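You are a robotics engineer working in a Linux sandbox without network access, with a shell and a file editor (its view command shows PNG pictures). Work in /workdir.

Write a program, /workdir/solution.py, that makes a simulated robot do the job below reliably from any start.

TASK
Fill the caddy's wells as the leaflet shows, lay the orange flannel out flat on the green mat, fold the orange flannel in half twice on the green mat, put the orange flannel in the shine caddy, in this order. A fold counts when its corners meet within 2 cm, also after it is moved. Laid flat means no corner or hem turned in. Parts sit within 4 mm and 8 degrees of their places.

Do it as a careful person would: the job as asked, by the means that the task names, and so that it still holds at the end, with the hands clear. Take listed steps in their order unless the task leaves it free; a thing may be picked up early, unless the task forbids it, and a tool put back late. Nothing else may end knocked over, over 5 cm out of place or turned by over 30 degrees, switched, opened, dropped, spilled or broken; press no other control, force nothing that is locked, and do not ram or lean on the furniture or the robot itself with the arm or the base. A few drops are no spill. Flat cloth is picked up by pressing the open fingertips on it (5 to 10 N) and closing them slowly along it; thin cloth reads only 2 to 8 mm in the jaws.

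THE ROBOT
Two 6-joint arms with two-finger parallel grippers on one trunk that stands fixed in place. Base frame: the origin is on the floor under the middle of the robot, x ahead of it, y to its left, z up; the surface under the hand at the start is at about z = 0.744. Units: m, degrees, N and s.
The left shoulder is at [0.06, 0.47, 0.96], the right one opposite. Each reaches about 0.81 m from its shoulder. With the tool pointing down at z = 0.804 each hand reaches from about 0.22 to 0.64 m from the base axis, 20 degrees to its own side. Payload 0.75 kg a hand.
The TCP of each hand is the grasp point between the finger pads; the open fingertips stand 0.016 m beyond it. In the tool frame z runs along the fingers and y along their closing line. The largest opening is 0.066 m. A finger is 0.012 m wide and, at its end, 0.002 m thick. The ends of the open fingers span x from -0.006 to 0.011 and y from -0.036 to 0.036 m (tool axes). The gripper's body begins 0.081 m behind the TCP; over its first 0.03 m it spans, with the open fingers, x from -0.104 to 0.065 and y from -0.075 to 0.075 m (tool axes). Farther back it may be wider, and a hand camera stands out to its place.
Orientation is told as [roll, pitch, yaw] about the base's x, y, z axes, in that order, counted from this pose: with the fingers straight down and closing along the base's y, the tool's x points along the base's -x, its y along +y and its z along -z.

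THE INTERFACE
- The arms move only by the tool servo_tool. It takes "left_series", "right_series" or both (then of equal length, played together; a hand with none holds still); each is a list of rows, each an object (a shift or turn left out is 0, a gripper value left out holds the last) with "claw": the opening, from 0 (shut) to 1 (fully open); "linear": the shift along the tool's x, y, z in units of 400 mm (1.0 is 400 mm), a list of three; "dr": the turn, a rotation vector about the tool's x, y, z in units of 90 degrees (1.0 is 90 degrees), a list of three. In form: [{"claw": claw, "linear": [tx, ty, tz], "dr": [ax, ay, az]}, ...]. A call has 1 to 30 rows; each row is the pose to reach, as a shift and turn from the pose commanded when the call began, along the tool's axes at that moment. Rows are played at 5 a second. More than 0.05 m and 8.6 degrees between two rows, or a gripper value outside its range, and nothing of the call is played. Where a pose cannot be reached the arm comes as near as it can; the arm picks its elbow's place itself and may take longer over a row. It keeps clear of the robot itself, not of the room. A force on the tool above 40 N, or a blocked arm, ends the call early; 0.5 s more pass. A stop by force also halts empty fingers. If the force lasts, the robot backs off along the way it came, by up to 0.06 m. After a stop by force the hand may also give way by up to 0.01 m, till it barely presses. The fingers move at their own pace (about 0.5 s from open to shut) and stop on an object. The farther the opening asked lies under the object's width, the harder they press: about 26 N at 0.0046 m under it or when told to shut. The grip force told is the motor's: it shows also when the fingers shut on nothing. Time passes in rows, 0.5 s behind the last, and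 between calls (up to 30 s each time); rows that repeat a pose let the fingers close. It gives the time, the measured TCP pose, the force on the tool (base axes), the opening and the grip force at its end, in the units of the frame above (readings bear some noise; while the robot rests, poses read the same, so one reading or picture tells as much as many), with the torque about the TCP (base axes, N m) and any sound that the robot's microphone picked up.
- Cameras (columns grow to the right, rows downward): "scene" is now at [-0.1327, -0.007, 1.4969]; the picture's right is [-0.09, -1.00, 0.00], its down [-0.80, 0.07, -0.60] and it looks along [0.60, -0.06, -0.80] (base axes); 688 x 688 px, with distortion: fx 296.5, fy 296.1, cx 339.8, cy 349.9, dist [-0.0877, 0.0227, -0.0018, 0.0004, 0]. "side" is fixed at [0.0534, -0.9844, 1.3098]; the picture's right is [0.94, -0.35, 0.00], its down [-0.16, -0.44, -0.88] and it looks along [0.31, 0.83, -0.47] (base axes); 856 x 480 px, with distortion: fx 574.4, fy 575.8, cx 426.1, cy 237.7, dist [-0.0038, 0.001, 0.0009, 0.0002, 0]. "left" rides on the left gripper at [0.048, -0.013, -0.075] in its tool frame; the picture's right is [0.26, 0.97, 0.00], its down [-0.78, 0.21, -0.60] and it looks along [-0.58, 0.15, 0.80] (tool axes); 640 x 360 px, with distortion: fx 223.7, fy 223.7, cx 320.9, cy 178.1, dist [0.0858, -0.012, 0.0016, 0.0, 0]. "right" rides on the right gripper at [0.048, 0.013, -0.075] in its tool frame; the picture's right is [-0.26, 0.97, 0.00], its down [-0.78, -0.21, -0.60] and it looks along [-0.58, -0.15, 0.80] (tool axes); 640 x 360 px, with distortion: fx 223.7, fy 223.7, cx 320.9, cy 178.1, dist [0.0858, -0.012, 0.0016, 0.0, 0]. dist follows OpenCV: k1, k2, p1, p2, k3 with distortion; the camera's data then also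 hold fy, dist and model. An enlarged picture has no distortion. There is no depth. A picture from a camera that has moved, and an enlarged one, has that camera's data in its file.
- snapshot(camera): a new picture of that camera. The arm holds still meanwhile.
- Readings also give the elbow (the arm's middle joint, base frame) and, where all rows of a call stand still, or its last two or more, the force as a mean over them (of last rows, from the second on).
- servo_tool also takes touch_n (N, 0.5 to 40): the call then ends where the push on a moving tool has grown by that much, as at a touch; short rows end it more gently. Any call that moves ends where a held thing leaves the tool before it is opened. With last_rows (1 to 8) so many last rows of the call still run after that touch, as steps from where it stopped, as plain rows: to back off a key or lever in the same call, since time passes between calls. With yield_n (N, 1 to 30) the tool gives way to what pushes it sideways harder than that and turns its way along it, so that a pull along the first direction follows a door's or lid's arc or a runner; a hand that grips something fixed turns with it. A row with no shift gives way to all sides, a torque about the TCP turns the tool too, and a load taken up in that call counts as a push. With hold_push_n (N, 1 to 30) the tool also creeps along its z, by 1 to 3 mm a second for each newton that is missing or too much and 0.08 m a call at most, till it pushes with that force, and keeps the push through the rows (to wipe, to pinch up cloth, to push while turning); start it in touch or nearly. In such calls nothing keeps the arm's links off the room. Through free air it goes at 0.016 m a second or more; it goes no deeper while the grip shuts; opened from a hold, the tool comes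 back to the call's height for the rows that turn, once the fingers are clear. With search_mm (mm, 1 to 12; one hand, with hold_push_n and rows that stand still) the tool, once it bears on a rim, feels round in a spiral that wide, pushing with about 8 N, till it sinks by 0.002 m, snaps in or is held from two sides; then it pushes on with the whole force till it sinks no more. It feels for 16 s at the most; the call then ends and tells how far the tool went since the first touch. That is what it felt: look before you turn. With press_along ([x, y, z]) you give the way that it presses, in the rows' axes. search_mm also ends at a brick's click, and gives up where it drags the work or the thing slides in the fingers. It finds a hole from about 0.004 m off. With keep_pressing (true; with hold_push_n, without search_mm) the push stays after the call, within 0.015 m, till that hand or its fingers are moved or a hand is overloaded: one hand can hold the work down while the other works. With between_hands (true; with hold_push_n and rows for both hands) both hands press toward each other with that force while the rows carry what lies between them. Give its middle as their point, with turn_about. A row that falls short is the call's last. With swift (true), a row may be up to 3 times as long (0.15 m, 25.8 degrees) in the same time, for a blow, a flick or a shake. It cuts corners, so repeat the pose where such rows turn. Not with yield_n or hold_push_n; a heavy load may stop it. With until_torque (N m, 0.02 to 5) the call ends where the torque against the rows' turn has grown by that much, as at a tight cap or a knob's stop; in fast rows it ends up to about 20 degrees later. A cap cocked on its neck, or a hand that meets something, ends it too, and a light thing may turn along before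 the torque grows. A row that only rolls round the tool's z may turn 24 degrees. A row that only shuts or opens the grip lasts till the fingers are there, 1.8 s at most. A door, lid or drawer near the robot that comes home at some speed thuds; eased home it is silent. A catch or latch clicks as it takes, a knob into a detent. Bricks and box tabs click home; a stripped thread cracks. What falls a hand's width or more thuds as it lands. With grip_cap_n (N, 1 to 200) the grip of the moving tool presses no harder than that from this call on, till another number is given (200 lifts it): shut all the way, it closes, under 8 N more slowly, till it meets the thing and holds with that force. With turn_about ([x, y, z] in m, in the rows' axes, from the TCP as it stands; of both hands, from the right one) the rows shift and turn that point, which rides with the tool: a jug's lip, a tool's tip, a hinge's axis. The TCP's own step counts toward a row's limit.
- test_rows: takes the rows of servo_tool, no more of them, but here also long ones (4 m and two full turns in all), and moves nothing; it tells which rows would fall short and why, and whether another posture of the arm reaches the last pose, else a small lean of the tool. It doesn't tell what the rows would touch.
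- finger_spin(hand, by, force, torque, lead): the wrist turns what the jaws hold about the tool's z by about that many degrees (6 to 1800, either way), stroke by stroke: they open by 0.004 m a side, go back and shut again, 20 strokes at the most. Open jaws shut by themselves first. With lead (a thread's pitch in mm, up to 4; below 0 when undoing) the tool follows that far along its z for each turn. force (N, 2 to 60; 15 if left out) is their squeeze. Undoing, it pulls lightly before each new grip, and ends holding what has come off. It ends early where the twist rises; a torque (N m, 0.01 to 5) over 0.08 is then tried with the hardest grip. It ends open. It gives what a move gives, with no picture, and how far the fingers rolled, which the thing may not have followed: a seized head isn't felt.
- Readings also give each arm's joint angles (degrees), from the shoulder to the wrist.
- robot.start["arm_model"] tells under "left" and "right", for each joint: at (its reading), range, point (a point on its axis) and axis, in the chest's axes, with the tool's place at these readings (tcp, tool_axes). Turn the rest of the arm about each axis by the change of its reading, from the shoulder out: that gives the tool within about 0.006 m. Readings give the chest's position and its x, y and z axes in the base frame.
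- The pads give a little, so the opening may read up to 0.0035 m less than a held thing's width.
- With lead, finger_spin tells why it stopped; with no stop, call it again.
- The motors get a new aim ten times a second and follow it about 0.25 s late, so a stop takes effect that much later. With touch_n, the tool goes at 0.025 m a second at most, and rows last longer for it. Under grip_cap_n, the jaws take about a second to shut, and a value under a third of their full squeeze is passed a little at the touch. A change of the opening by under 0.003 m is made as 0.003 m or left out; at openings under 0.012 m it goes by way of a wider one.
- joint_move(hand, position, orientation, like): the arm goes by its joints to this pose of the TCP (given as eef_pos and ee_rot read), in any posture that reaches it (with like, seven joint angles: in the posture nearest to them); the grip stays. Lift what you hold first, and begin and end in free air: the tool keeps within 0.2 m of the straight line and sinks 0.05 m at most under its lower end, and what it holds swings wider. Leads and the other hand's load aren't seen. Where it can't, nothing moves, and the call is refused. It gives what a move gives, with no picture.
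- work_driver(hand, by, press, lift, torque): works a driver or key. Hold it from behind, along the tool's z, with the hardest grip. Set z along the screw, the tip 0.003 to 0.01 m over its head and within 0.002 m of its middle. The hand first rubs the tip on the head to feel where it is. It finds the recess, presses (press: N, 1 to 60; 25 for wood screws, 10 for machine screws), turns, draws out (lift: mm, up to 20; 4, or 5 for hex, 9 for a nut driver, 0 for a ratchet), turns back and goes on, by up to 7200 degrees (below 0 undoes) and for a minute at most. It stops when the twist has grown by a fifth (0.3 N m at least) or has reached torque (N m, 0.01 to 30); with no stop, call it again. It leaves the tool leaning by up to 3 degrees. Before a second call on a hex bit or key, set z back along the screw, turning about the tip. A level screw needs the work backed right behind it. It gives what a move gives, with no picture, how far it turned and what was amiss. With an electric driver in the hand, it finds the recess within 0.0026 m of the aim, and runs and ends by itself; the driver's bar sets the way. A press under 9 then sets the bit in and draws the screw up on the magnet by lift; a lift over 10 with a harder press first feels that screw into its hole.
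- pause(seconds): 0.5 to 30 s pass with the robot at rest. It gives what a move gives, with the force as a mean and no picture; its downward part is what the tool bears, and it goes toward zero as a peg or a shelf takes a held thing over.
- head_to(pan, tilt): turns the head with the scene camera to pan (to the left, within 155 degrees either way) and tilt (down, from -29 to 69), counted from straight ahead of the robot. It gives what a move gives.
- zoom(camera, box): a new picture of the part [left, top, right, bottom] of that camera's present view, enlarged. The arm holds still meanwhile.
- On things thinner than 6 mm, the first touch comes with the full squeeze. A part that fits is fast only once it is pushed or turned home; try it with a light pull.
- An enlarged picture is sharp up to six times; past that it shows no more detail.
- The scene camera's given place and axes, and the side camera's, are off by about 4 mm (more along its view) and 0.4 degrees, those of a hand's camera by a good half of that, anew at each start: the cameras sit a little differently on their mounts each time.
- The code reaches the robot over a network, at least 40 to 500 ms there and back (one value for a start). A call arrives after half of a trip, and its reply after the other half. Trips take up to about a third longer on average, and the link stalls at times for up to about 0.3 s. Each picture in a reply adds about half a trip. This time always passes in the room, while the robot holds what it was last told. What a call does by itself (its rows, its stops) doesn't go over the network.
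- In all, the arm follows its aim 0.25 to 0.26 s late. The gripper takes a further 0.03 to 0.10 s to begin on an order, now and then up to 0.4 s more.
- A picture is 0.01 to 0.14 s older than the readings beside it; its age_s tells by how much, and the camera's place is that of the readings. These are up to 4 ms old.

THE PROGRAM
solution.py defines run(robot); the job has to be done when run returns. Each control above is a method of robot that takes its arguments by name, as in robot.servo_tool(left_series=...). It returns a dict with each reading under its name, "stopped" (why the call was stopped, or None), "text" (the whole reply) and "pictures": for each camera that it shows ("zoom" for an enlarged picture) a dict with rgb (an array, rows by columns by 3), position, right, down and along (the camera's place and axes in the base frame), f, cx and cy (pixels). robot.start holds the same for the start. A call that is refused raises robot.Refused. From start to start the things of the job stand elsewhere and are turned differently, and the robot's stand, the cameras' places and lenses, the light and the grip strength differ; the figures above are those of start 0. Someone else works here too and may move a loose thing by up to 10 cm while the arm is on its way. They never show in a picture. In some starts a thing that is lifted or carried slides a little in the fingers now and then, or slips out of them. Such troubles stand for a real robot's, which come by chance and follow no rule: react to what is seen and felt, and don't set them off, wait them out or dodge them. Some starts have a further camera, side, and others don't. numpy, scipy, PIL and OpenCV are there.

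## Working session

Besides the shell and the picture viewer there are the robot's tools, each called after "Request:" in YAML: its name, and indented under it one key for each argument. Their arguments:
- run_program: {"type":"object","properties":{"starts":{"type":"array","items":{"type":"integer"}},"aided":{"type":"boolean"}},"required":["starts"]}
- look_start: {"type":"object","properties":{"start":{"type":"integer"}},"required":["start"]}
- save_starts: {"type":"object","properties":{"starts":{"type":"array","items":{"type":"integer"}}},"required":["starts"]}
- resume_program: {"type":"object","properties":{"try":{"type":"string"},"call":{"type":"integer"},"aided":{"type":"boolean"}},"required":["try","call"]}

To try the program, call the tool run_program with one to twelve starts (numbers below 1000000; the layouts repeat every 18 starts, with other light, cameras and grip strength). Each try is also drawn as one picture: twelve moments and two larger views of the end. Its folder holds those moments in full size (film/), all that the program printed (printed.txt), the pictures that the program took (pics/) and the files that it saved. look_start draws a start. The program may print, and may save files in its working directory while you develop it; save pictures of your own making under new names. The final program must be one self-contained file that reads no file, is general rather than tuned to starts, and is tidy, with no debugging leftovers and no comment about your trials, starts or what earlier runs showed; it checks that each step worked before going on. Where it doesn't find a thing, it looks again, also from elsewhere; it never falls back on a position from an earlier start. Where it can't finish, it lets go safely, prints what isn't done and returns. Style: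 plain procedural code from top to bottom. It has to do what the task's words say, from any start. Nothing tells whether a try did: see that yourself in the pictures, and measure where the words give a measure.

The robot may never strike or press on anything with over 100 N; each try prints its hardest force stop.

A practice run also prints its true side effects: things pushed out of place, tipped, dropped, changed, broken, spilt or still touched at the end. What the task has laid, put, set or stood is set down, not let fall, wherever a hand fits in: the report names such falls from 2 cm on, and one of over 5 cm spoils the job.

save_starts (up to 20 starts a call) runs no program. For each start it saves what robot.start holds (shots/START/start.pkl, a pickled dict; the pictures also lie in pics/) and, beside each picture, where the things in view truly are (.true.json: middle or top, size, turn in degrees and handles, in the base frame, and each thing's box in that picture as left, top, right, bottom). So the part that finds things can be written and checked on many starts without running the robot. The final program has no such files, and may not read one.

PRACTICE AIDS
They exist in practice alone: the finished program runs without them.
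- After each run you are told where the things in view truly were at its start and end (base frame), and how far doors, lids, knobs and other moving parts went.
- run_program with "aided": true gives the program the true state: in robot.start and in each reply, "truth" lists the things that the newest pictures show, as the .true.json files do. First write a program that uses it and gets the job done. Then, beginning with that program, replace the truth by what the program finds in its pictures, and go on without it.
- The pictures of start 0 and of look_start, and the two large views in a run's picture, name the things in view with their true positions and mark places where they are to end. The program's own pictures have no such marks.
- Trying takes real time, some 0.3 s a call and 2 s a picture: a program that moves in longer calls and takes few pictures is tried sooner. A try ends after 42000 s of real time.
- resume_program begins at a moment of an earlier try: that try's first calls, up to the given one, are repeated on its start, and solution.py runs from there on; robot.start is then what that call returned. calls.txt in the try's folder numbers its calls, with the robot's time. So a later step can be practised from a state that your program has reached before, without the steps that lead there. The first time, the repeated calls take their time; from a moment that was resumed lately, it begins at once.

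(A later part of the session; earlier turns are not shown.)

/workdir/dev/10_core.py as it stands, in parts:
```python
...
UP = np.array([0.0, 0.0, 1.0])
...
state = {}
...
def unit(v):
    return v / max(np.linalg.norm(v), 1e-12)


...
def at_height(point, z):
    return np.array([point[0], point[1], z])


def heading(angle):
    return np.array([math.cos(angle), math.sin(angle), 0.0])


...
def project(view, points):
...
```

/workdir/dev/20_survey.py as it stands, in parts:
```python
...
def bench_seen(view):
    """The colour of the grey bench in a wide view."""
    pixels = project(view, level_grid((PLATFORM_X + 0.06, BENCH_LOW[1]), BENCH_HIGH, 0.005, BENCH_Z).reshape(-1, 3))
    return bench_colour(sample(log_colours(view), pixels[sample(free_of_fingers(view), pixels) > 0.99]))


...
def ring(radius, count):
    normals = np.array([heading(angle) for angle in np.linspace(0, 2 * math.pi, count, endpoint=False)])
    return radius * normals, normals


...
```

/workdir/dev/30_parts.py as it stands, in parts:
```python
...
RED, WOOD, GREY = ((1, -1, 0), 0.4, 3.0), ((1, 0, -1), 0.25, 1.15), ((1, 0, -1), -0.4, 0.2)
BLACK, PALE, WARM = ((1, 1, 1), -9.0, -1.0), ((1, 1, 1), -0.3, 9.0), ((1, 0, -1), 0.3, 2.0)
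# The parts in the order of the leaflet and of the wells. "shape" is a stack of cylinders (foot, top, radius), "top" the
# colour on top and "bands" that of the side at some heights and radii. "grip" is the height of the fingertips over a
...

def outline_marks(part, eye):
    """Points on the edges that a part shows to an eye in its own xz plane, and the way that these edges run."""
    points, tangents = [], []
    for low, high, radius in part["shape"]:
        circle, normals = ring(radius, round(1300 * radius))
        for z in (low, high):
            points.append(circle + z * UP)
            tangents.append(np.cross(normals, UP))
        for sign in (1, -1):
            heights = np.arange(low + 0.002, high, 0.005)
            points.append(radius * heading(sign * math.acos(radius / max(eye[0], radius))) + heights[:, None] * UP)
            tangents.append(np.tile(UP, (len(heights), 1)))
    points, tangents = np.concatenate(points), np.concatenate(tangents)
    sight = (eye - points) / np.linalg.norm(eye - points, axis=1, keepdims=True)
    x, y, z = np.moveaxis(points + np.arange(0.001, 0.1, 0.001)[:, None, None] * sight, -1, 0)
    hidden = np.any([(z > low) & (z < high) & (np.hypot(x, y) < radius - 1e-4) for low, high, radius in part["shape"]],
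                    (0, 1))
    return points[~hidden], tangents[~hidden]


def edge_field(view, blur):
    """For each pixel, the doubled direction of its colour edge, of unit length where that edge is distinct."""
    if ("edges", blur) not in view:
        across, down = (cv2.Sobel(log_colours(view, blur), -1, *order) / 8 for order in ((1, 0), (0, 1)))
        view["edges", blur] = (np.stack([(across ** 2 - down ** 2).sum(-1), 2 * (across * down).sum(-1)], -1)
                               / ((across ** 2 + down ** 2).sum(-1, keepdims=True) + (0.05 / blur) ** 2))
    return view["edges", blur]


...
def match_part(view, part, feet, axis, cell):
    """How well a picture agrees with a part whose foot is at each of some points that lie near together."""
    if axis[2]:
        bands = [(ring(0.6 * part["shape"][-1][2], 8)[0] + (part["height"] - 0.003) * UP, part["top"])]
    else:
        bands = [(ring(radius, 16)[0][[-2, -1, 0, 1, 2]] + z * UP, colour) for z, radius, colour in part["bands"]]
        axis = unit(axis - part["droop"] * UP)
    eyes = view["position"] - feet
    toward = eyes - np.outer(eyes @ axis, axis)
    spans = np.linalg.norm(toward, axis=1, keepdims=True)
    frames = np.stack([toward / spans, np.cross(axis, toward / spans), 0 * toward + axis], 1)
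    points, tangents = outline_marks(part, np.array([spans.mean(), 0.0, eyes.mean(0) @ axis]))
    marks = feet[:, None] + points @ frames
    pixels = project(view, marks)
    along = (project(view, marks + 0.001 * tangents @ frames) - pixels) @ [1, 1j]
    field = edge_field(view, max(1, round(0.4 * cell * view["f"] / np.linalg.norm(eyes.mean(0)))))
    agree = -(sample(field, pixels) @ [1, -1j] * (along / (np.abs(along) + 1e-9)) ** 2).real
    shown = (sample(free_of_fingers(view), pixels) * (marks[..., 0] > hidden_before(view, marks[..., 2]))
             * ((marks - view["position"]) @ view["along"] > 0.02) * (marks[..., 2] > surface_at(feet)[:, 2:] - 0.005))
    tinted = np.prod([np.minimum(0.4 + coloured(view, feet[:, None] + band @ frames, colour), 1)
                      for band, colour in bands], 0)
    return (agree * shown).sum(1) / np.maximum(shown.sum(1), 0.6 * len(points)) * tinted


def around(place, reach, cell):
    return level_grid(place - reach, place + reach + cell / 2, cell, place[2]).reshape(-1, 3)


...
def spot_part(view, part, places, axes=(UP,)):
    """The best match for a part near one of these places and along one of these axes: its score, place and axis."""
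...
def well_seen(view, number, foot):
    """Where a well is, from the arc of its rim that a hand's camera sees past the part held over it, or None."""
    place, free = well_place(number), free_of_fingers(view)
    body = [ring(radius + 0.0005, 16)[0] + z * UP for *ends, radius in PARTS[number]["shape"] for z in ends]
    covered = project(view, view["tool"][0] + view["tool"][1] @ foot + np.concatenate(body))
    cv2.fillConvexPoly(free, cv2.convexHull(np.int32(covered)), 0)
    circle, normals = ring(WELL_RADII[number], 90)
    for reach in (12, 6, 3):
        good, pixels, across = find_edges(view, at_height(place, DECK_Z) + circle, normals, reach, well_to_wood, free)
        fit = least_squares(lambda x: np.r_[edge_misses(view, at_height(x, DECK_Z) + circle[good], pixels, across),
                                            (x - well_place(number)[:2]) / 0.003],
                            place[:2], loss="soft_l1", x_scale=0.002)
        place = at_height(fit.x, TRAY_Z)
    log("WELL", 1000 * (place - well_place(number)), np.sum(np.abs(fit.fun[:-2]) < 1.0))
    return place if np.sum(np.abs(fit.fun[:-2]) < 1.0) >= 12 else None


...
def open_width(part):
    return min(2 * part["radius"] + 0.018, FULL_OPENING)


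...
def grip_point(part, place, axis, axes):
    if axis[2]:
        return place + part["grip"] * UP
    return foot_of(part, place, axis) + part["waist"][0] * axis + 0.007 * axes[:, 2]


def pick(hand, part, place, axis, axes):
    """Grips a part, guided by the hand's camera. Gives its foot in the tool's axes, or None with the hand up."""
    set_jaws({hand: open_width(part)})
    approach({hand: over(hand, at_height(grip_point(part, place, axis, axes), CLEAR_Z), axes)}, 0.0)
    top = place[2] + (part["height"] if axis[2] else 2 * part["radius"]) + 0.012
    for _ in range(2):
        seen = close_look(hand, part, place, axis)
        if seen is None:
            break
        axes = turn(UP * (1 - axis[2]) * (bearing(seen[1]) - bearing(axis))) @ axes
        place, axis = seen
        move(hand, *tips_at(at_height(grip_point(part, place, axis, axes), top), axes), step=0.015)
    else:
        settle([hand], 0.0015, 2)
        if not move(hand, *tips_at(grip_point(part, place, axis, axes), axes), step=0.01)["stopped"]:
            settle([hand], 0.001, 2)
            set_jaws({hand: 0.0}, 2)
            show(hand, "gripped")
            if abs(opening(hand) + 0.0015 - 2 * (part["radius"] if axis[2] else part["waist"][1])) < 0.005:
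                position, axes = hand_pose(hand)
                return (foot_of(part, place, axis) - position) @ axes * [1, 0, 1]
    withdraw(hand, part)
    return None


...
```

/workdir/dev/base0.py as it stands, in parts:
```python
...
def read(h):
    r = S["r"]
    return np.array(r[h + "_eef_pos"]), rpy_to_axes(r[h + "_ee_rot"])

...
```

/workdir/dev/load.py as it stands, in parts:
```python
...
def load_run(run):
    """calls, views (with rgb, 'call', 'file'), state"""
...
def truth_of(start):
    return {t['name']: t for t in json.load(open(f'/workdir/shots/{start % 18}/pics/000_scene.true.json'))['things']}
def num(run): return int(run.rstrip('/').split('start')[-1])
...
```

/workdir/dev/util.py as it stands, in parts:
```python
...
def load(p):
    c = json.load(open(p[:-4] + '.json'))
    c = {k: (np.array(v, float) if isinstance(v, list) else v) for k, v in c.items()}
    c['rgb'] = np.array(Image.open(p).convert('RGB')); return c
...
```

View /workdir/pics/m.png

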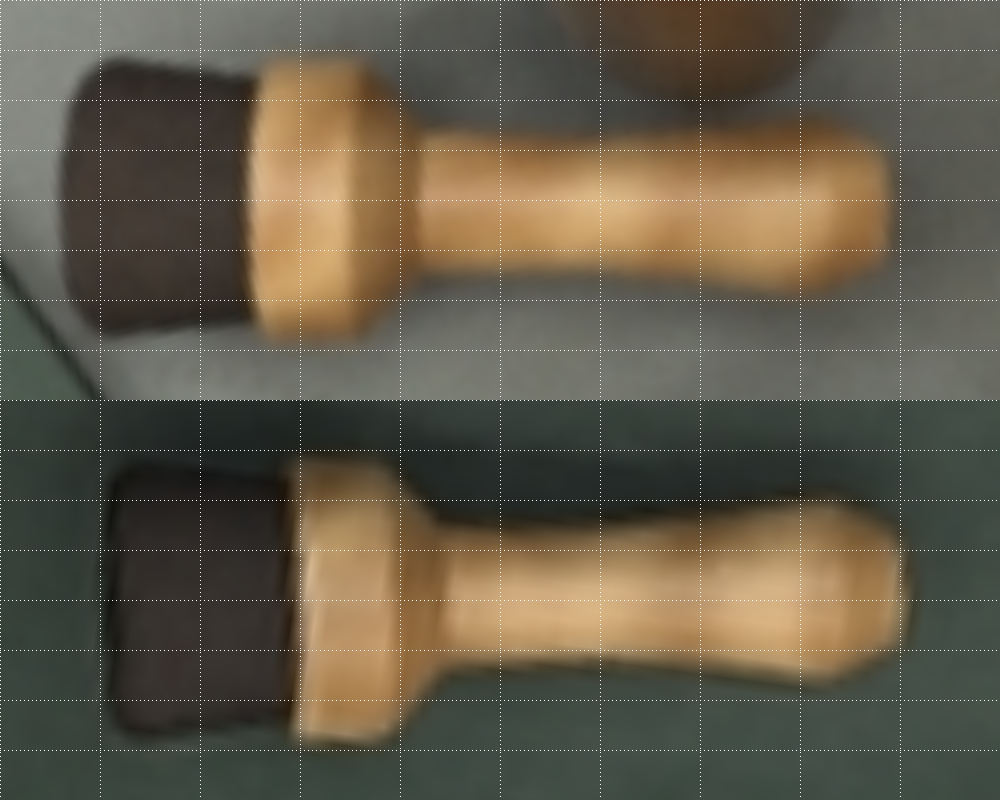

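```bash
cd /workdir && cp dev/30_parts.py dev/old_parts2.py && python3 - <<'E'
p='dev/30_parts.py'; s=open(p).read()
def rep(a,b):
    global s
    assert s.count(a)==1,(a,s.count(a)); s=s.replace(a,b)
a=s.index('# The parts in the order'); b=s.index('LYING = ')
s=s[:a]+'''# The parts in the order of the leaflet and of the wells, in metres from their feet. "profile" gives heights and radii,
# "rims" the heights of sharp edges, "top" the colour on top and "bands" that of the side at some heights. "grip" is the
# height of the fingertips on a standing part. A fallen one is taken at its "waist", and its axis slopes by "droop".
PARTS = [
    {"name": "wax tin", "radius": 0.028, "height": 0.027, "grip": 0.010, "waist": 0.02, "droop": 0.0,
     "profile": ([0.0, 0.0175, 0.018, 0.0262], [0.027, 0.027, 0.028, 0.028]), "rims": [0.0, 0.018, 0.0262],
     "top": WARM, "bands": [(0.022, RED)]},
    {"name": "dauber", "radius": 0.014, "height": 0.078, "grip": 0.018, "waist": 0.022, "droop": 0.1,
     "profile": ([0.001, 0.0165, 0.017, 0.027, 0.033, 0.048, 0.07, 0.078],
                 [0.0135, 0.0123, 0.014, 0.014, 0.007, 0.0065, 0.009, 0.005]), "rims": [0.001, 0.017, 0.027, 0.078],
     "top": WOOD, "bands": [(0.009, BLACK), (0.055, WOOD)]},
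    {"name": "cream jar", "radius": 0.022, "height": 0.048, "grip": 0.018, "waist": 0.026, "droop": 0.0,
     "profile": ([0.001, 0.033, 0.036, 0.0473], [0.022, 0.022, 0.021, 0.021]), "rims": [0.001, 0.033, 0.036, 0.0473],
     "top": GREY, "bands": [(0.042, BLACK), (0.006, PALE)]},
    {"name": "edge dye bottle", "radius": 0.0165, "height": 0.075, "grip": 0.020, "waist": 0.04, "droop": 0.0,
     "profile": ([0.001, 0.053, 0.061, 0.062, 0.0745], [0.0165, 0.0165, 0.009, 0.0118, 0.0118]),
     "rims": [0.001, 0.053, 0.062, 0.0745], "top": GREY, "bands": [(0.068, BLACK)]}]
'''+s[b:]
a=s.index('def outline_marks'); b=s.index('def edge_field')
s=s[:a]+'''def girth(part, z):
    return np.interp(z, *part["profile"], left=0.0, right=0.0)


def outline_marks(part, eye):
    """Points on the edges that a part shows to an eye in its own xz plane, and the way that these edges run."""
    points, tangents = [], []
    for z in part["rims"]:
        circle, normals = ring(girth(part, z), round(1300 * girth(part, z)))
        points += list(circle + z * UP)
        tangents += list(np.cross(normals, UP))
    for z in np.arange(0.003, part["height"] - 0.002, 0.004):
        slope = (girth(part, z + 0.0002) - girth(part, z - 0.0002)) / 0.0004
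        cosine = (girth(part, z) + slope * (eye[2] - z)) / eye[0]
        for angle in (math.acos(cosine), -math.acos(cosine)) if abs(cosine) < 1 else ():
            points.append(girth(part, z) * heading(angle) + z * UP)
            tangents.append(unit(slope * heading(angle) + UP))
    points, tangents = np.array(points), np.array(tangents)
    sight = (eye - points) / np.linalg.norm(eye - points, axis=1, keepdims=True)
    x, y, z = np.moveaxis(points + np.arange(0.001, 0.1, 0.001)[:, None, None] * sight, -1, 0)
    hidden = np.any(np.hypot(x, y) < girth(part, z) - 1e-4, 0)
    return points[~hidden], tangents[~hidden]


'''+s[b:]
rep('ring(0.6 * part["shape"][-1][2], 8)','ring(0.6 * girth(part, part["height"] - 0.003), 8)')
rep('(ring(radius, 16)[0][[-2, -1, 0, 1, 2]] + z * UP, colour) for z, radius, colour in part["bands"]','(ring(girth(part, z), 16)[0][[-2, -1, 0, 1, 2]] + z * UP, colour) for z, colour in part["bands"]')
rep('''for *ends, radius in PARTS[number]["shape"] for z in ends]''','''for z, radius in zip(*PARTS[number]["profile"])]''')
rep('part["waist"][0] * axis','part["waist"] * axis')
rep('2 * (part["radius"] if axis[2] else part["waist"][1])','2 * part["radius"]')
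open(p,'w').write(s)
E
python3 dev/t27.py | cut -c1-100 | awk 'NR%2==1 || /dauber/'
cat > dev/t30.py <<'E'
exec(open('/workdir/dev/load.py').read())
def log(*a): pass
res={}
for run in ('028_start24','028_start14','028_start35','028_start12'):
    calls, views, st = load_run('runs/'+run); state.update(st); done=set()
    t0=truth_of(num(run)); off=np.r_[st['mat'][:2]-t0['green mat']['top'][:2],0]
    for v in views:
        wide='dist' in v and np.any(v['dist'])
        if wide: state['bench']=bench_seen(v)
        if wide and 'hand' not in v: continue
        for part in PARTS:
            t=v['truth'].get(part['name'])
            if not t or t['tilt']>5: continue
            c=np.array(t['centre'])+off; p=project(v,c); h,w=v['rgb'].shape[:2]; d=np.linalg.norm(c-v['position'])
            if not(40<p[0]<w-40 and 40<p[1]<h-40) or ('hand' in v and (d>.22 or np.linalg.norm((v['tool'][0]-c)[:2])>.03 or v['opening']<2*part['radius']+.005)): continue
            key=(part['name'],tuple(np.round(c,2)),tuple(np.round(p/20)))
            if key in done: continue
            done.add(key); foot=at_height(c,c[2]-part['height']/2)
            sc,pl,ax=spot_part(v,part,around(foot,0.012,0.003))
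            res.setdefault((part['name'],'hand' if 'hand' in v else 'well' if c[1]<state['mat'][1]-.2 else 'scene'),[]).append(sc)
for k in sorted(res): print(k,np.round(sorted(res[k]),2))
E
python3 dev/t30.py
```

```text
0 runs/027_start22 206 None dauber 0.45 [ 3. -2.] [0.309  0.9511] 71
2 runs/027_start24 169 left cream jar 0.75 [-1. -1.] [0.8829 0.4695] 90
4 runs/027_start24 184 None cream jar 0.80 [0. 0.] [0.829  0.5592] 90
6 runs/027_start24 189 left cream jar 0.75 [-1. -0.] [0.848  0.5299] 90
8 runs/027_start26 161 None cream jar 0.78 [1. 0.] [-0.9945  0.1045] 90
10 runs/027_start26 173 left cream jar 0.74 [ 1. -0.] [-0.9903  0.1392] 90
12 runs/027_start26 210 right cream jar 0.08 [22. 16.] [-0.9781 -0.2079] 90
14 runs/029_start14 109 None dauber 0.64 [ 3. -3.] [ 0.9976 -0.0698] 106
16 runs/029_start14 112 None dauber 0.64 [ 3. -3.] [ 0.9976 -0.0698] 106
18 runs/029_start22 187 None cream jar 0.74 [ 2. -1.] [0.2079 0.9781] 90
20 runs/030_start12 84 None dauber 0.69 [ 2. -2.] [0.6691 0.7431] 96
21 runs/030_start12 87 left dauber 0.71 [-3. -1.] [0.6157 0.788 ] 96
22 runs/030_start14 30 None wax tin 0.70 [-5.  1.] [ 0.766  -0.6428] 87
24 runs/030_start14 33 None wax tin 0.71 [-5.  1.] [ 0.788  -0.6157] 87
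26 runs/030_start14 45 right wax tin 0.72 [-7.  1.] [ 0.766  -0.6428] 87
28 runs/030_start14 353 right wax tin 0.73 [-7.  1.] [ 0.766  -0.6428] 87
29 runs/030_start5 81 None dauber 0.69 [1. 1.] [-0.2419  0.9703] 96
('cream jar', 'hand') [0.78 0.82 0.82 0.82 0.82 0.83 0.84 0.85 0.85 0.85 0.85 0.85 0.86 0.87 0.87 0.89]
('cream jar', 'scene') [0.78 0.8  0.81 0.83]
('cream jar', 'well') [0.64 0.86 0.86 0.88]
('dauber', 'hand') [0.62 0.67 0.68 0.68 0.69 0.69 0.7  0.73 0.73 0.76 0.77 0.78]
('dauber', 'scene') [0.62 0.64 0.7  0.74 0.74 0.77 0.77 0.77]
('dauber', 'well') [0.59 0.74 0.75 0.76 0.76 0.77]
('edge dye bottle', 'hand') [0.66 0.68 0.71 0.71 0.72 0.73 0.73 0.75 0.76 0.76 0.76 0.77 0.78]
('edge dye bottle', 'scene') [0.68 0.69 0.72 0.72 0.74 0.76 0.76]
('edge dye bottle', 'well') [0.66 0.67 0.68]
('wax tin', 'hand') [0.86 0.86 0.87 0.88 0.9  0.9  0.91 0.91 0.91 0.91 0.91 0.91 0.92 0.94 0.94 0.95]
('wax tin', 'scene') [0.7  0.71 0.81 0.83]
('wax tin', 'well') [0.49 0.49 0.84 0.85 0.86 0.87 0.87]
```

```bash
cd /workdir && ls dev && wc -l dev/[1-9][0-9]_*.py && cat dev/10_core.py
```

```text
10_core.py
20_survey.py
25_hands.py
30_parts.py
35_flannel.py
40_cloth.py
50_flatten.py
60_fold.py
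_cache.py
_state.py
_v.py
base0.py
both.sh
build.sh
cache.py
calls.py
corners.py
crops.py
dbg.py
e1.py
e10.py
e11.py
e12.py
e13.py
e14.py
e15.py
e16.py
e17.py
e18.py
e19.py
e2.py
e3.py
e4.py
e5.py
e6.py
e7.py
e8.py
e9.py
ex.py
lg.sh
load.py
mont.py
obs1.pkl
old_cloth.py
old_parts.py
old_parts2.py
peeks.py
resume.py
seq.py
shape.py
sim.py
t1.py
t10.py
t11.py
t12.py
t13.py
t14.py
t15.py
t16.py
t17.py
t18.py
t19.py
t2.py
t20.py
t21.py
t22.py
t23.py
t24.py
t25.py
t26.py
t27.py
t28.py
t29.py
t3.py
t30.py
t4.py
t5.py
t6.py
t7.py
t8.py
t9.py
tips.py
util.py
  438 dev/10_core.py
  368 dev/20_survey.py
  122 dev/25_hands.py
  425 dev/30_parts.py
  127 dev/35_flannel.py
   76 dev/40_cloth.py
  121 dev/50_flatten.py
   92 dev/60_fold.py
 1769 total
"""Fills the shine caddy, lays the flannel flat, folds it twice and puts it in the caddy."""
import itertools
import math

import cv2
import numpy as np
from scipy.ndimage import gaussian_filter1d, maximum_filter1d
from scipy.optimize import least_squares
from scipy.spatial.transform import Rotation

# ---------------------------------------------------------------- the robot

HANDS = ("left", "right")
SIDE = {"left": 1.0, "right": -1.0}
SHOULDER = {hand: np.array([0.06, 0.47 * SIDE[hand], 0.96]) for hand in HANDS}
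UPPER_ARM, FOREARM, WRIST_TO_TCP = 0.3058, 0.300, 0.1997
TIP = 0.016  # the fingertips beyond the TCP
FULL_OPENING = 0.066
JOINT_LOW = np.radians([-170, -85, 14, -150, 12, -165])
JOINT_HIGH = np.radians([170, 79.5, 160, 150, 120, 165])
JOINT_FRICTION = np.array([0.0031, 0.0139, 0.0120, 0.0032, 0.0041, 0.0071])  # rad of command lost to friction
JOINT_SOFTNESS = np.array([0.0, 0.029, 0.030, 0.045, 0.045, 0.056])  # rad of sag per unit of gravity load
PLATFORM_X, PLATFORM_Z = 0.18, 0.83  # front edge and top of the robot's stand
UP = np.array([0.0, 0.0, 1.0])
FINGERS_DOWN = np.diag([-1.0, 1.0, -1.0])

# What the program knows: the robot, its last readings, its calibration and the places of things.
state = {}


class Trouble(Exception):
    """A step could not be done."""


# ---------------------------------------------------------------- geometry

def unit(v):
    return v / max(np.linalg.norm(v), 1e-12)


def turn(vector):
    return Rotation.from_rotvec(vector).as_matrix()


def turn_between(start, end):
    """The rotation vector, in base axes, that takes one set of axes to another."""
    return Rotation.from_matrix(end @ start.T).as_rotvec()


def at_height(point, z):
    return np.array([point[0], point[1], z])


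def heading(angle):
    return np.array([math.cos(angle), math.sin(angle), 0.0])


def bearing(vector):
    return math.atan2(vector[1], vector[0])


def wrapped(angle, period=2 * math.pi):
    return (angle + period / 2) % period - period / 2


def from_frame(frame, points):
    """Base coordinates of points given in a level frame (x, y, yaw)."""
    return np.asarray(points, float) @ turn(UP * frame[2]).T + [frame[0], frame[1], 0.0]


def to_frame(frame, points):
    return (np.asarray(points, float) - [frame[0], frame[1], 0.0]) @ turn(UP * frame[2])


# ---------------------------------------------------------------- kinematics

def joints_of(hand, position, axes):
    """The six joint angles that give a TCP pose, with the elbow up."""
    reach = position - WRIST_TO_TCP * axes[:, 2] - SHOULDER[hand]
    out, length = unit(at_height(reach, 0.0)), np.linalg.norm(reach)
    across = np.array([-out[1], out[0], 0.0])
    cosine = (UPPER_ARM ** 2 + length ** 2 - FOREARM ** 2) / (2 * UPPER_ARM * length)
    rise = math.atan2(reach[2], reach @ out) + math.acos(min(cosine, 1.0))
    forearm = unit(reach - UPPER_ARM * (math.cos(rise) * out + math.sin(rise) * UP))
    hinge = unit(np.cross(forearm, axes[:, 2]))
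    return np.array([
        bearing(out), math.pi / 2 - rise, rise - math.atan2(forearm[2], forearm @ out),
        math.atan2(np.cross(across, hinge) @ forearm, across @ hinge),
        math.acos(np.clip(forearm @ axes[:, 2], -1, 1)),
        math.atan2(np.cross(hinge, axes[:, 1]) @ axes[:, 2], hinge @ axes[:, 1])])


def arm_shape(hand, q):
    """Elbow, wrist, wrist hinge axis and tool axes for six joint angles."""
    out = heading(q[0])
    across = np.array([-out[1], out[0], 0.0])
    elbow = SHOULDER[hand] + UPPER_ARM * (math.sin(q[1]) * out + math.cos(q[1]) * UP)
    forearm = math.sin(q[1] + q[2]) * out + math.cos(q[1] + q[2]) * UP
    hinge = math.cos(q[3]) * across + math.sin(q[3]) * np.cross(forearm, across)
    z = math.cos(q[4]) * forearm + math.sin(q[4]) * np.cross(hinge, forearm)
    y = math.cos(q[5]) * hinge + math.sin(q[5]) * np.cross(z, hinge)
    return elbow, elbow + FOREARM * forearm, hinge, np.array([np.cross(y, z), y, z]).T


def pose_of(hand, q):
    _, wrist, _, axes = arm_shape(hand, q)
    return wrist + WRIST_TO_TCP * axes[:, 2], axes


def gravity_load(hand, q):
    """The pull of the arm's weight on each joint, as a lever length."""
    elbow, wrist, hinge, axes = arm_shape(hand, q)
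    tcp = wrist + WRIST_TO_TCP * axes[:, 2]
    out, shoulder = heading(q[0]), SHOULDER[hand]
    hand_moment = np.cross(tcp - wrist - 0.04 * axes[:, 0], -UP)
    return np.array([0.0, (elbow + tcp - 2 * shoulder) @ out, (0.7 * wrist + 0.3 * tcp - elbow) @ out,
                     hand_moment @ unit(wrist - elbow), hand_moment @ hinge, hand_moment @ axes[:, 2]])


def joint_error(hand, q, errors):
    """How far the joints truly stand beyond their readings."""
    load = gravity_load(hand, q)
    return errors[:6] + errors[6:12] * load + errors[12:18] * np.tanh(load / 0.01)


def true_pose(hand, q, errors):
    position, axes = pose_of(hand, q + joint_error(hand, q, errors))
    return position + errors[18:21] + axes @ errors[21:24], axes


def readings_for(hand, position, axes):
    """The joint readings at which the tool truly has this pose."""
    errors = state["errors"][hand]
    q = joints_of(hand, position - errors[18:21] - axes @ errors[21:24], axes)
    return q - joint_error(hand, q - errors[:6], errors)


def within_reach(hand, position, axes):
    q = readings_for(hand, position, axes)
    return bool(np.all(q > JOINT_LOW) and np.all(q < JOINT_HIGH))


def tool_axes(facing, lean=np.zeros(3)):
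    """Fingers down with the camera looking along a bearing, then the tips swung toward lean (rad)."""
    return turn(np.cross(lean, UP)) @ turn(UP * facing) @ FINGERS_DOWN


def attitude(axes):
    """The facing and the lean of these tool axes."""
    lean = math.acos(min(-axes[2, 2], 1.0)) * unit(at_height(axes[:, 2], 0.0))
    return bearing(turn(np.cross(UP, lean)) @ -axes[:, 0]), lean


def outward(hand, position):
    return unit(at_height(position - SHOULDER[hand], 0.0))


# ---------------------------------------------------------------- moving

def command(name, **arguments):
    reply = getattr(state["robot"], name)(**arguments)
    if "left_eef_pos" in reply:
        state["readings"] = reply
    return reply


def read_pose(hand):
    readings = state["readings"]
    axes = Rotation.from_euler("xyz", readings[hand + "_ee_rot"], degrees=True).as_matrix() @ FINGERS_DOWN
    return np.array(readings[hand + "_eef_pos"]), axes


def read_joints(hand):
    return joints_of(hand, *read_pose(hand))


def hand_pose(hand):
    """Where the tool truly is."""
    return true_pose(hand, read_joints(hand), state["errors"][hand])


def opening(hand):
    return state["readings"][hand + "_grip_width"]


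def motor_aim(hand, q, going):
    """The pose to command so that the soft joints, going this way, come to rest at readings q."""
    return pose_of(hand, q - JOINT_SOFTNESS * gravity_load(hand, q) + JOINT_FRICTION * going + state["trim"][hand])


def play(aims, claws=None, **options):
    """Plays lists of commanded poses, for one hand or both, in one call."""
    series = {}
    for hand, poses in aims.items():
        origin, frame = state["aim"][hand]
        rows = [{"linear": (frame.T @ (position - origin) / 0.4).tolist(),
                 "dr": (frame.T @ turn_between(frame, axes) / (math.pi / 2)).tolist()} for position, axes in poses]
        for row, claw in zip(rows, (claws or {}).get(hand, [])):
            row["claw"] = float(np.clip(claw, 0.0, 1.0))
        series[hand + "_series"] = rows
    reply = command("servo_tool", **series, **options)
    for hand, poses in aims.items():
        state["aim"][hand] = poses[-1]
        if reply["stopped"] or hand + " hand out of reach" in reply["text"]:
            take_stock(hand)
    return reply


def take_stock(hand):
    """Takes the pose that the readings tell as the goal, after a call that ended at a place of its own."""
    state["goal"][hand] = hand_pose(hand)
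    state["going"][hand] = np.zeros(6)
    state["aim"][hand] = motor_aim(hand, read_joints(hand), 0.0)


def blend(hand, start, end, share, swing):
    """A pose between two others: on the straight line, or swinging round the shoulder.

    The wrist rolls the way that its range allows, which is not always the shorter one."""
    first, last = start[0] - SHOULDER[hand], end[0] - SHOULDER[hand]
    angle = wrapped(bearing(last) - bearing(first))
    (facing, lean), (end_facing, end_lean) = attitude(start[1]), attitude(end[1])
    roll = wrapped(end_facing - bearing(last)) - wrapped(facing - bearing(first))
    swung, whole = turn(UP * angle * share * swing), turn(-UP * angle * swing)
    return (SHOULDER[hand] + swung @ (first + share * (whole @ last - first)),
            tool_axes(facing + share * (angle + roll), swung @ (lean + share * (whole @ end_lean - lean))))


def follow(paths, step=0.03, swing=False, jaws=None, **options):
    """Takes the hands together through lists of true poses, at most step metres a row.

    With jaws, their opening changes evenly to that width on the way."""
    aims = {hand: [] for hand in paths}
    for leg in range(len(next(iter(paths.values())))):
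        ends = {hand: (state["goal"][hand], path[leg]) for hand, path in paths.items()}
        count = 1
        for hand, (start, end) in ends.items():
            middle = blend(hand, start, end, 0.5, swing)
            for a, b in ((start, middle), (middle, end)):
                count = max(count, math.ceil(2 * np.linalg.norm(b[0] - a[0]) / step - 1e-6),
                            math.ceil(2 * np.linalg.norm(turn_between(a[1], b[1])) / 0.11))
        for hand, (start, end) in ends.items():
            last = readings_for(hand, *start)
            for row in range(1, count + 1):
                q = readings_for(hand, *blend(hand, start, end, row / count, swing))
                state["going"][hand] = np.clip(state["going"][hand] + (q - last) / 0.002, -1, 1)
                aims[hand].append(motor_aim(hand, q, state["going"][hand]))
                last = q
            state["goal"][hand] = end
    aims = short_rows(aims)
    rows = len(next(iter(aims.values())))
    claws = {} if jaws is None else {hand: claw_ramp(hand, jaws, rows) for hand in aims}
    for first in range(0, rows, 30):
        reply = play({hand: poses[first:first + 30] for hand, poses in aims.items()},
                     {hand: ramp[first:first + 30] for hand, ramp in claws.items()}, **options)
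        if reply["stopped"]:
            break
    return reply


def claw_ramp(hand, width, rows):
    return np.linspace(opening(hand), width, rows + 1)[1:] / FULL_OPENING


def short_rows(aims):
    """Splits the rows that would be too long to be played."""
    split = {hand: [] for hand in aims}
    for row in range(len(next(iter(aims.values())))):
        ends = {hand: (poses[row - 1] if row else state["aim"][hand], poses[row]) for hand, poses in aims.items()}
        count = math.ceil(max(max(np.linalg.norm(b[0] - a[0]) / 0.049, np.linalg.norm(turn_between(a[1], b[1])) / 0.147,
                                  1.0) for a, b in ends.values()))
        for hand, (start, end) in ends.items():
            split[hand] += [blend(hand, start, end, (k + 1) / count, False) for k in range(count)]
    return split


def move(hand, position, axes=None, **options):
    return follow({hand: [(position, state["goal"][hand][1] if axes is None else axes)]}, **options)


def settle(hands, tolerance=0.001, tries=4):
    """Nudges the joints until the hands rest at their goals."""
    for _ in range(tries):
        aims = {}
        for hand in hands:
            if np.linalg.norm(hand_pose(hand)[0] - state["goal"][hand][0]) > tolerance:
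                wanted = readings_for(hand, *state["goal"][hand])
                miss = wanted - read_joints(hand)
                miss[np.abs(miss) < 0.0006] = 0.0
                reverse = miss * state["going"][hand] < 0
                state["trim"][hand] = np.clip(state["trim"][hand] + np.where(reverse, 0.5, 1.0) * miss, -0.04, 0.04)
                state["going"][hand] = np.where(miss != 0, np.sign(miss) * np.where(reverse, 0.7, 1.0),
                                                state["going"][hand])
                aims[hand] = [motor_aim(hand, wanted, state["going"][hand])]
        if not aims:
            break
        play(short_rows(aims))


def set_jaws(widths, rows=1, **options):
    """Opens or closes the jaws of some hands to the given widths, over so many rows."""
    claws = {hand: claw_ramp(hand, width, rows) for hand, width in widths.items()}
    return play({hand: [state["aim"][hand]] * rows for hand in widths}, claws, **options)


def reset_aim(hand):
    """Commands the present goal outright, so that the commanded pose is known again. Only in free air."""
    state["trim"][hand] = np.zeros(6)
    position, axes = motor_aim(hand, readings_for(hand, *state["goal"][hand]), state["going"][hand])
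    angles = Rotation.from_matrix(axes @ FINGERS_DOWN).as_euler("xyz", degrees=True)
    try:
        command("joint_move", hand=hand, position=position.tolist(), orientation=angles.tolist(),
                like=state["readings"][hand + "_joint angles"])
        state["aim"][hand] = (position, axes)
    except state["robot"].Refused:
        take_stock(hand)


def park(hands):
    """Lifts the hands and swings them aside, out of the scene camera's view of the bench."""
    paths = {}
    for hand in hands:
        position, axes = state["goal"][hand]
        out = outward(hand, position)
        span = min((position - SHOULDER[hand]) @ out, 0.4)
        facing = math.radians(35) * SIDE[hand]
        rest = at_height(SHOULDER[hand] + 0.27 * heading(facing), 1.06)
        if np.linalg.norm(position - rest) > 0.08:
            paths[hand] = [(at_height(SHOULDER[hand] + span * out, 1.0), tool_axes(bearing(out))),
                           (rest, tool_axes(facing))]
    if paths:
        follow(paths, step=0.04, swing=True)


# ---------------------------------------------------------------- cameras

def camera_axes(view):
    return np.array([view["right"], view["down"], view["along"]]).T


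def placed(view, position, axes):
    return dict(view, position=position, right=axes[:, 0], down=axes[:, 1], along=axes[:, 2])


def project(view, points):
    local = (np.asarray(points, float) - view["position"]) @ camera_axes(view)
    depth = np.maximum(local[..., 2], 1e-3)
    x, y = np.clip(local[..., 0] / depth, -2, 2), np.clip(local[..., 1] / depth, -2, 2)
    k1, k2, p1, p2, k3 = view.get("dist", np.zeros(5))
    r2 = x * x + y * y
    scale = 1 + r2 * (k1 + r2 * (k2 + r2 * k3))
    u = x * scale + 2 * p1 * x * y + p2 * (r2 + 2 * x * x)
    v = y * scale + p1 * (r2 + 2 * y * y) + 2 * p2 * x * y
    return np.stack([view["f"] * u + view["cx"], view.get("fy", view["f"]) * v + view["cy"]], -1)


def sight_lines(view, pixels):
    matrix = np.array([[view["f"], 0, view["cx"]], [0, view.get("fy", view["f"]), view["cy"]], [0, 0, 1]])
    flat = cv2.undistortPoints(np.array(pixels, float).reshape(-1, 1, 2), matrix,
                               np.array(view.get("dist", np.zeros(5)), float))[:, 0]
    return np.c_[flat, np.ones(len(flat))] @ camera_axes(view).T


def on_level(view, pixels, z):
    """Where the lines of sight through pixels meet a level plane."""
    lines = sight_lines(view, pixels)
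    return view["position"] + lines * ((z - view["position"][2]) / lines[:, 2])[:, None]


def sample(image, pixels):
    """Values of a picture at pixels; zero outside it."""
    shape = pixels.shape[:-1]
    flat = pixels.reshape(-1, 2).astype(np.float32)
    grid = np.resize(flat, (-(-max(len(flat), 1) // 1024), 1024, 2))
    values = cv2.remap(image, grid, None, cv2.INTER_LINEAR)
    return values.reshape((-1,) + image.shape[2:])[:len(flat)].reshape(shape + image.shape[2:])


def level_grid(low, high, cell, z):
    xs, ys = np.meshgrid(np.arange(low[0], high[0], cell), np.arange(low[1], high[1], cell), indexing="ij")
    return np.stack([xs, ys, np.full_like(xs, z)], -1)


def corrected_scene(view, errors):
    return placed(view, view["position"] + errors[:3], turn(errors[3:6]) @ camera_axes(view))


def scene_view():
    view = command("snapshot", camera="scene")["pictures"]["scene"]
    state["lens"] = view
    return corrected_scene(view, state["scene errors"])


def scene_zoom(points):
    """An enlarged picture from the scene camera that holds these points."""
    pixels = project(corrected_scene(state["lens"], state["scene errors"]), points)
    size = np.array(state["lens"]["rgb"].shape[1::-1], float)
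    half = min(max(np.ptp(pixels, axis=0).max() / 2, size[0] / 12), size.min() / 2)
    middle = np.clip((pixels.min(0) + pixels.max(0)) / 2, half, size - half)
    view = command("zoom", camera="scene", box=np.r_[middle - half, middle + half].tolist())["pictures"]["zoom"]
    return corrected_scene(view, state["scene errors"])


def corrected_hand(view, errors):
    position, axes = true_pose(view["hand"], view["joints"], errors)
    mount, mount_axes = state["mount"][view["hand"]]
    mount, mount_axes = mount + errors[24:27], turn(errors[27:30]) @ mount_axes
    return dict(placed(view, position + axes @ mount, axes @ mount_axes), mount=(mount, mount_axes),
                tool=(position, axes))


def in_tool_frame(view):
    return placed(view, *view["mount"])


def hand_view(hand, box=None):
    """A picture from a hand's camera, or an enlarged part of it."""
    if box is None:
        view = command("snapshot", camera=hand)["pictures"][hand]
    else:
        view = command("zoom", camera=hand, box=[float(v) for v in box])["pictures"]["zoom"]
    mount, mount_axes = state["mount"][hand]
    axes = Rotation.from_matrix(camera_axes(view) @ mount_axes.T).as_matrix()
    view = dict(view, hand=hand, opening=opening(hand), joints=joints_of(hand, view["position"] - axes @ mount, axes))
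    return corrected_hand(view, state["errors"][hand])


def begin(robot):
    state.update(robot=robot, readings=robot.start, lens=robot.start["pictures"]["scene"], goal={}, going={}, aim={},
                 mount={}, errors={hand: np.zeros(30) for hand in HANDS}, trim={hand: np.zeros(6) for hand in HANDS})
    state["scene errors"] = np.zeros(6)
    for hand in HANDS:
        view, (position, axes) = robot.start["pictures"][hand], read_pose(hand)
        state["mount"][hand] = (axes.T @ (view["position"] - position),
                                Rotation.from_matrix(axes.T @ camera_axes(view)).as_matrix())
        take_stock(hand)
        reset_aim(hand)
```

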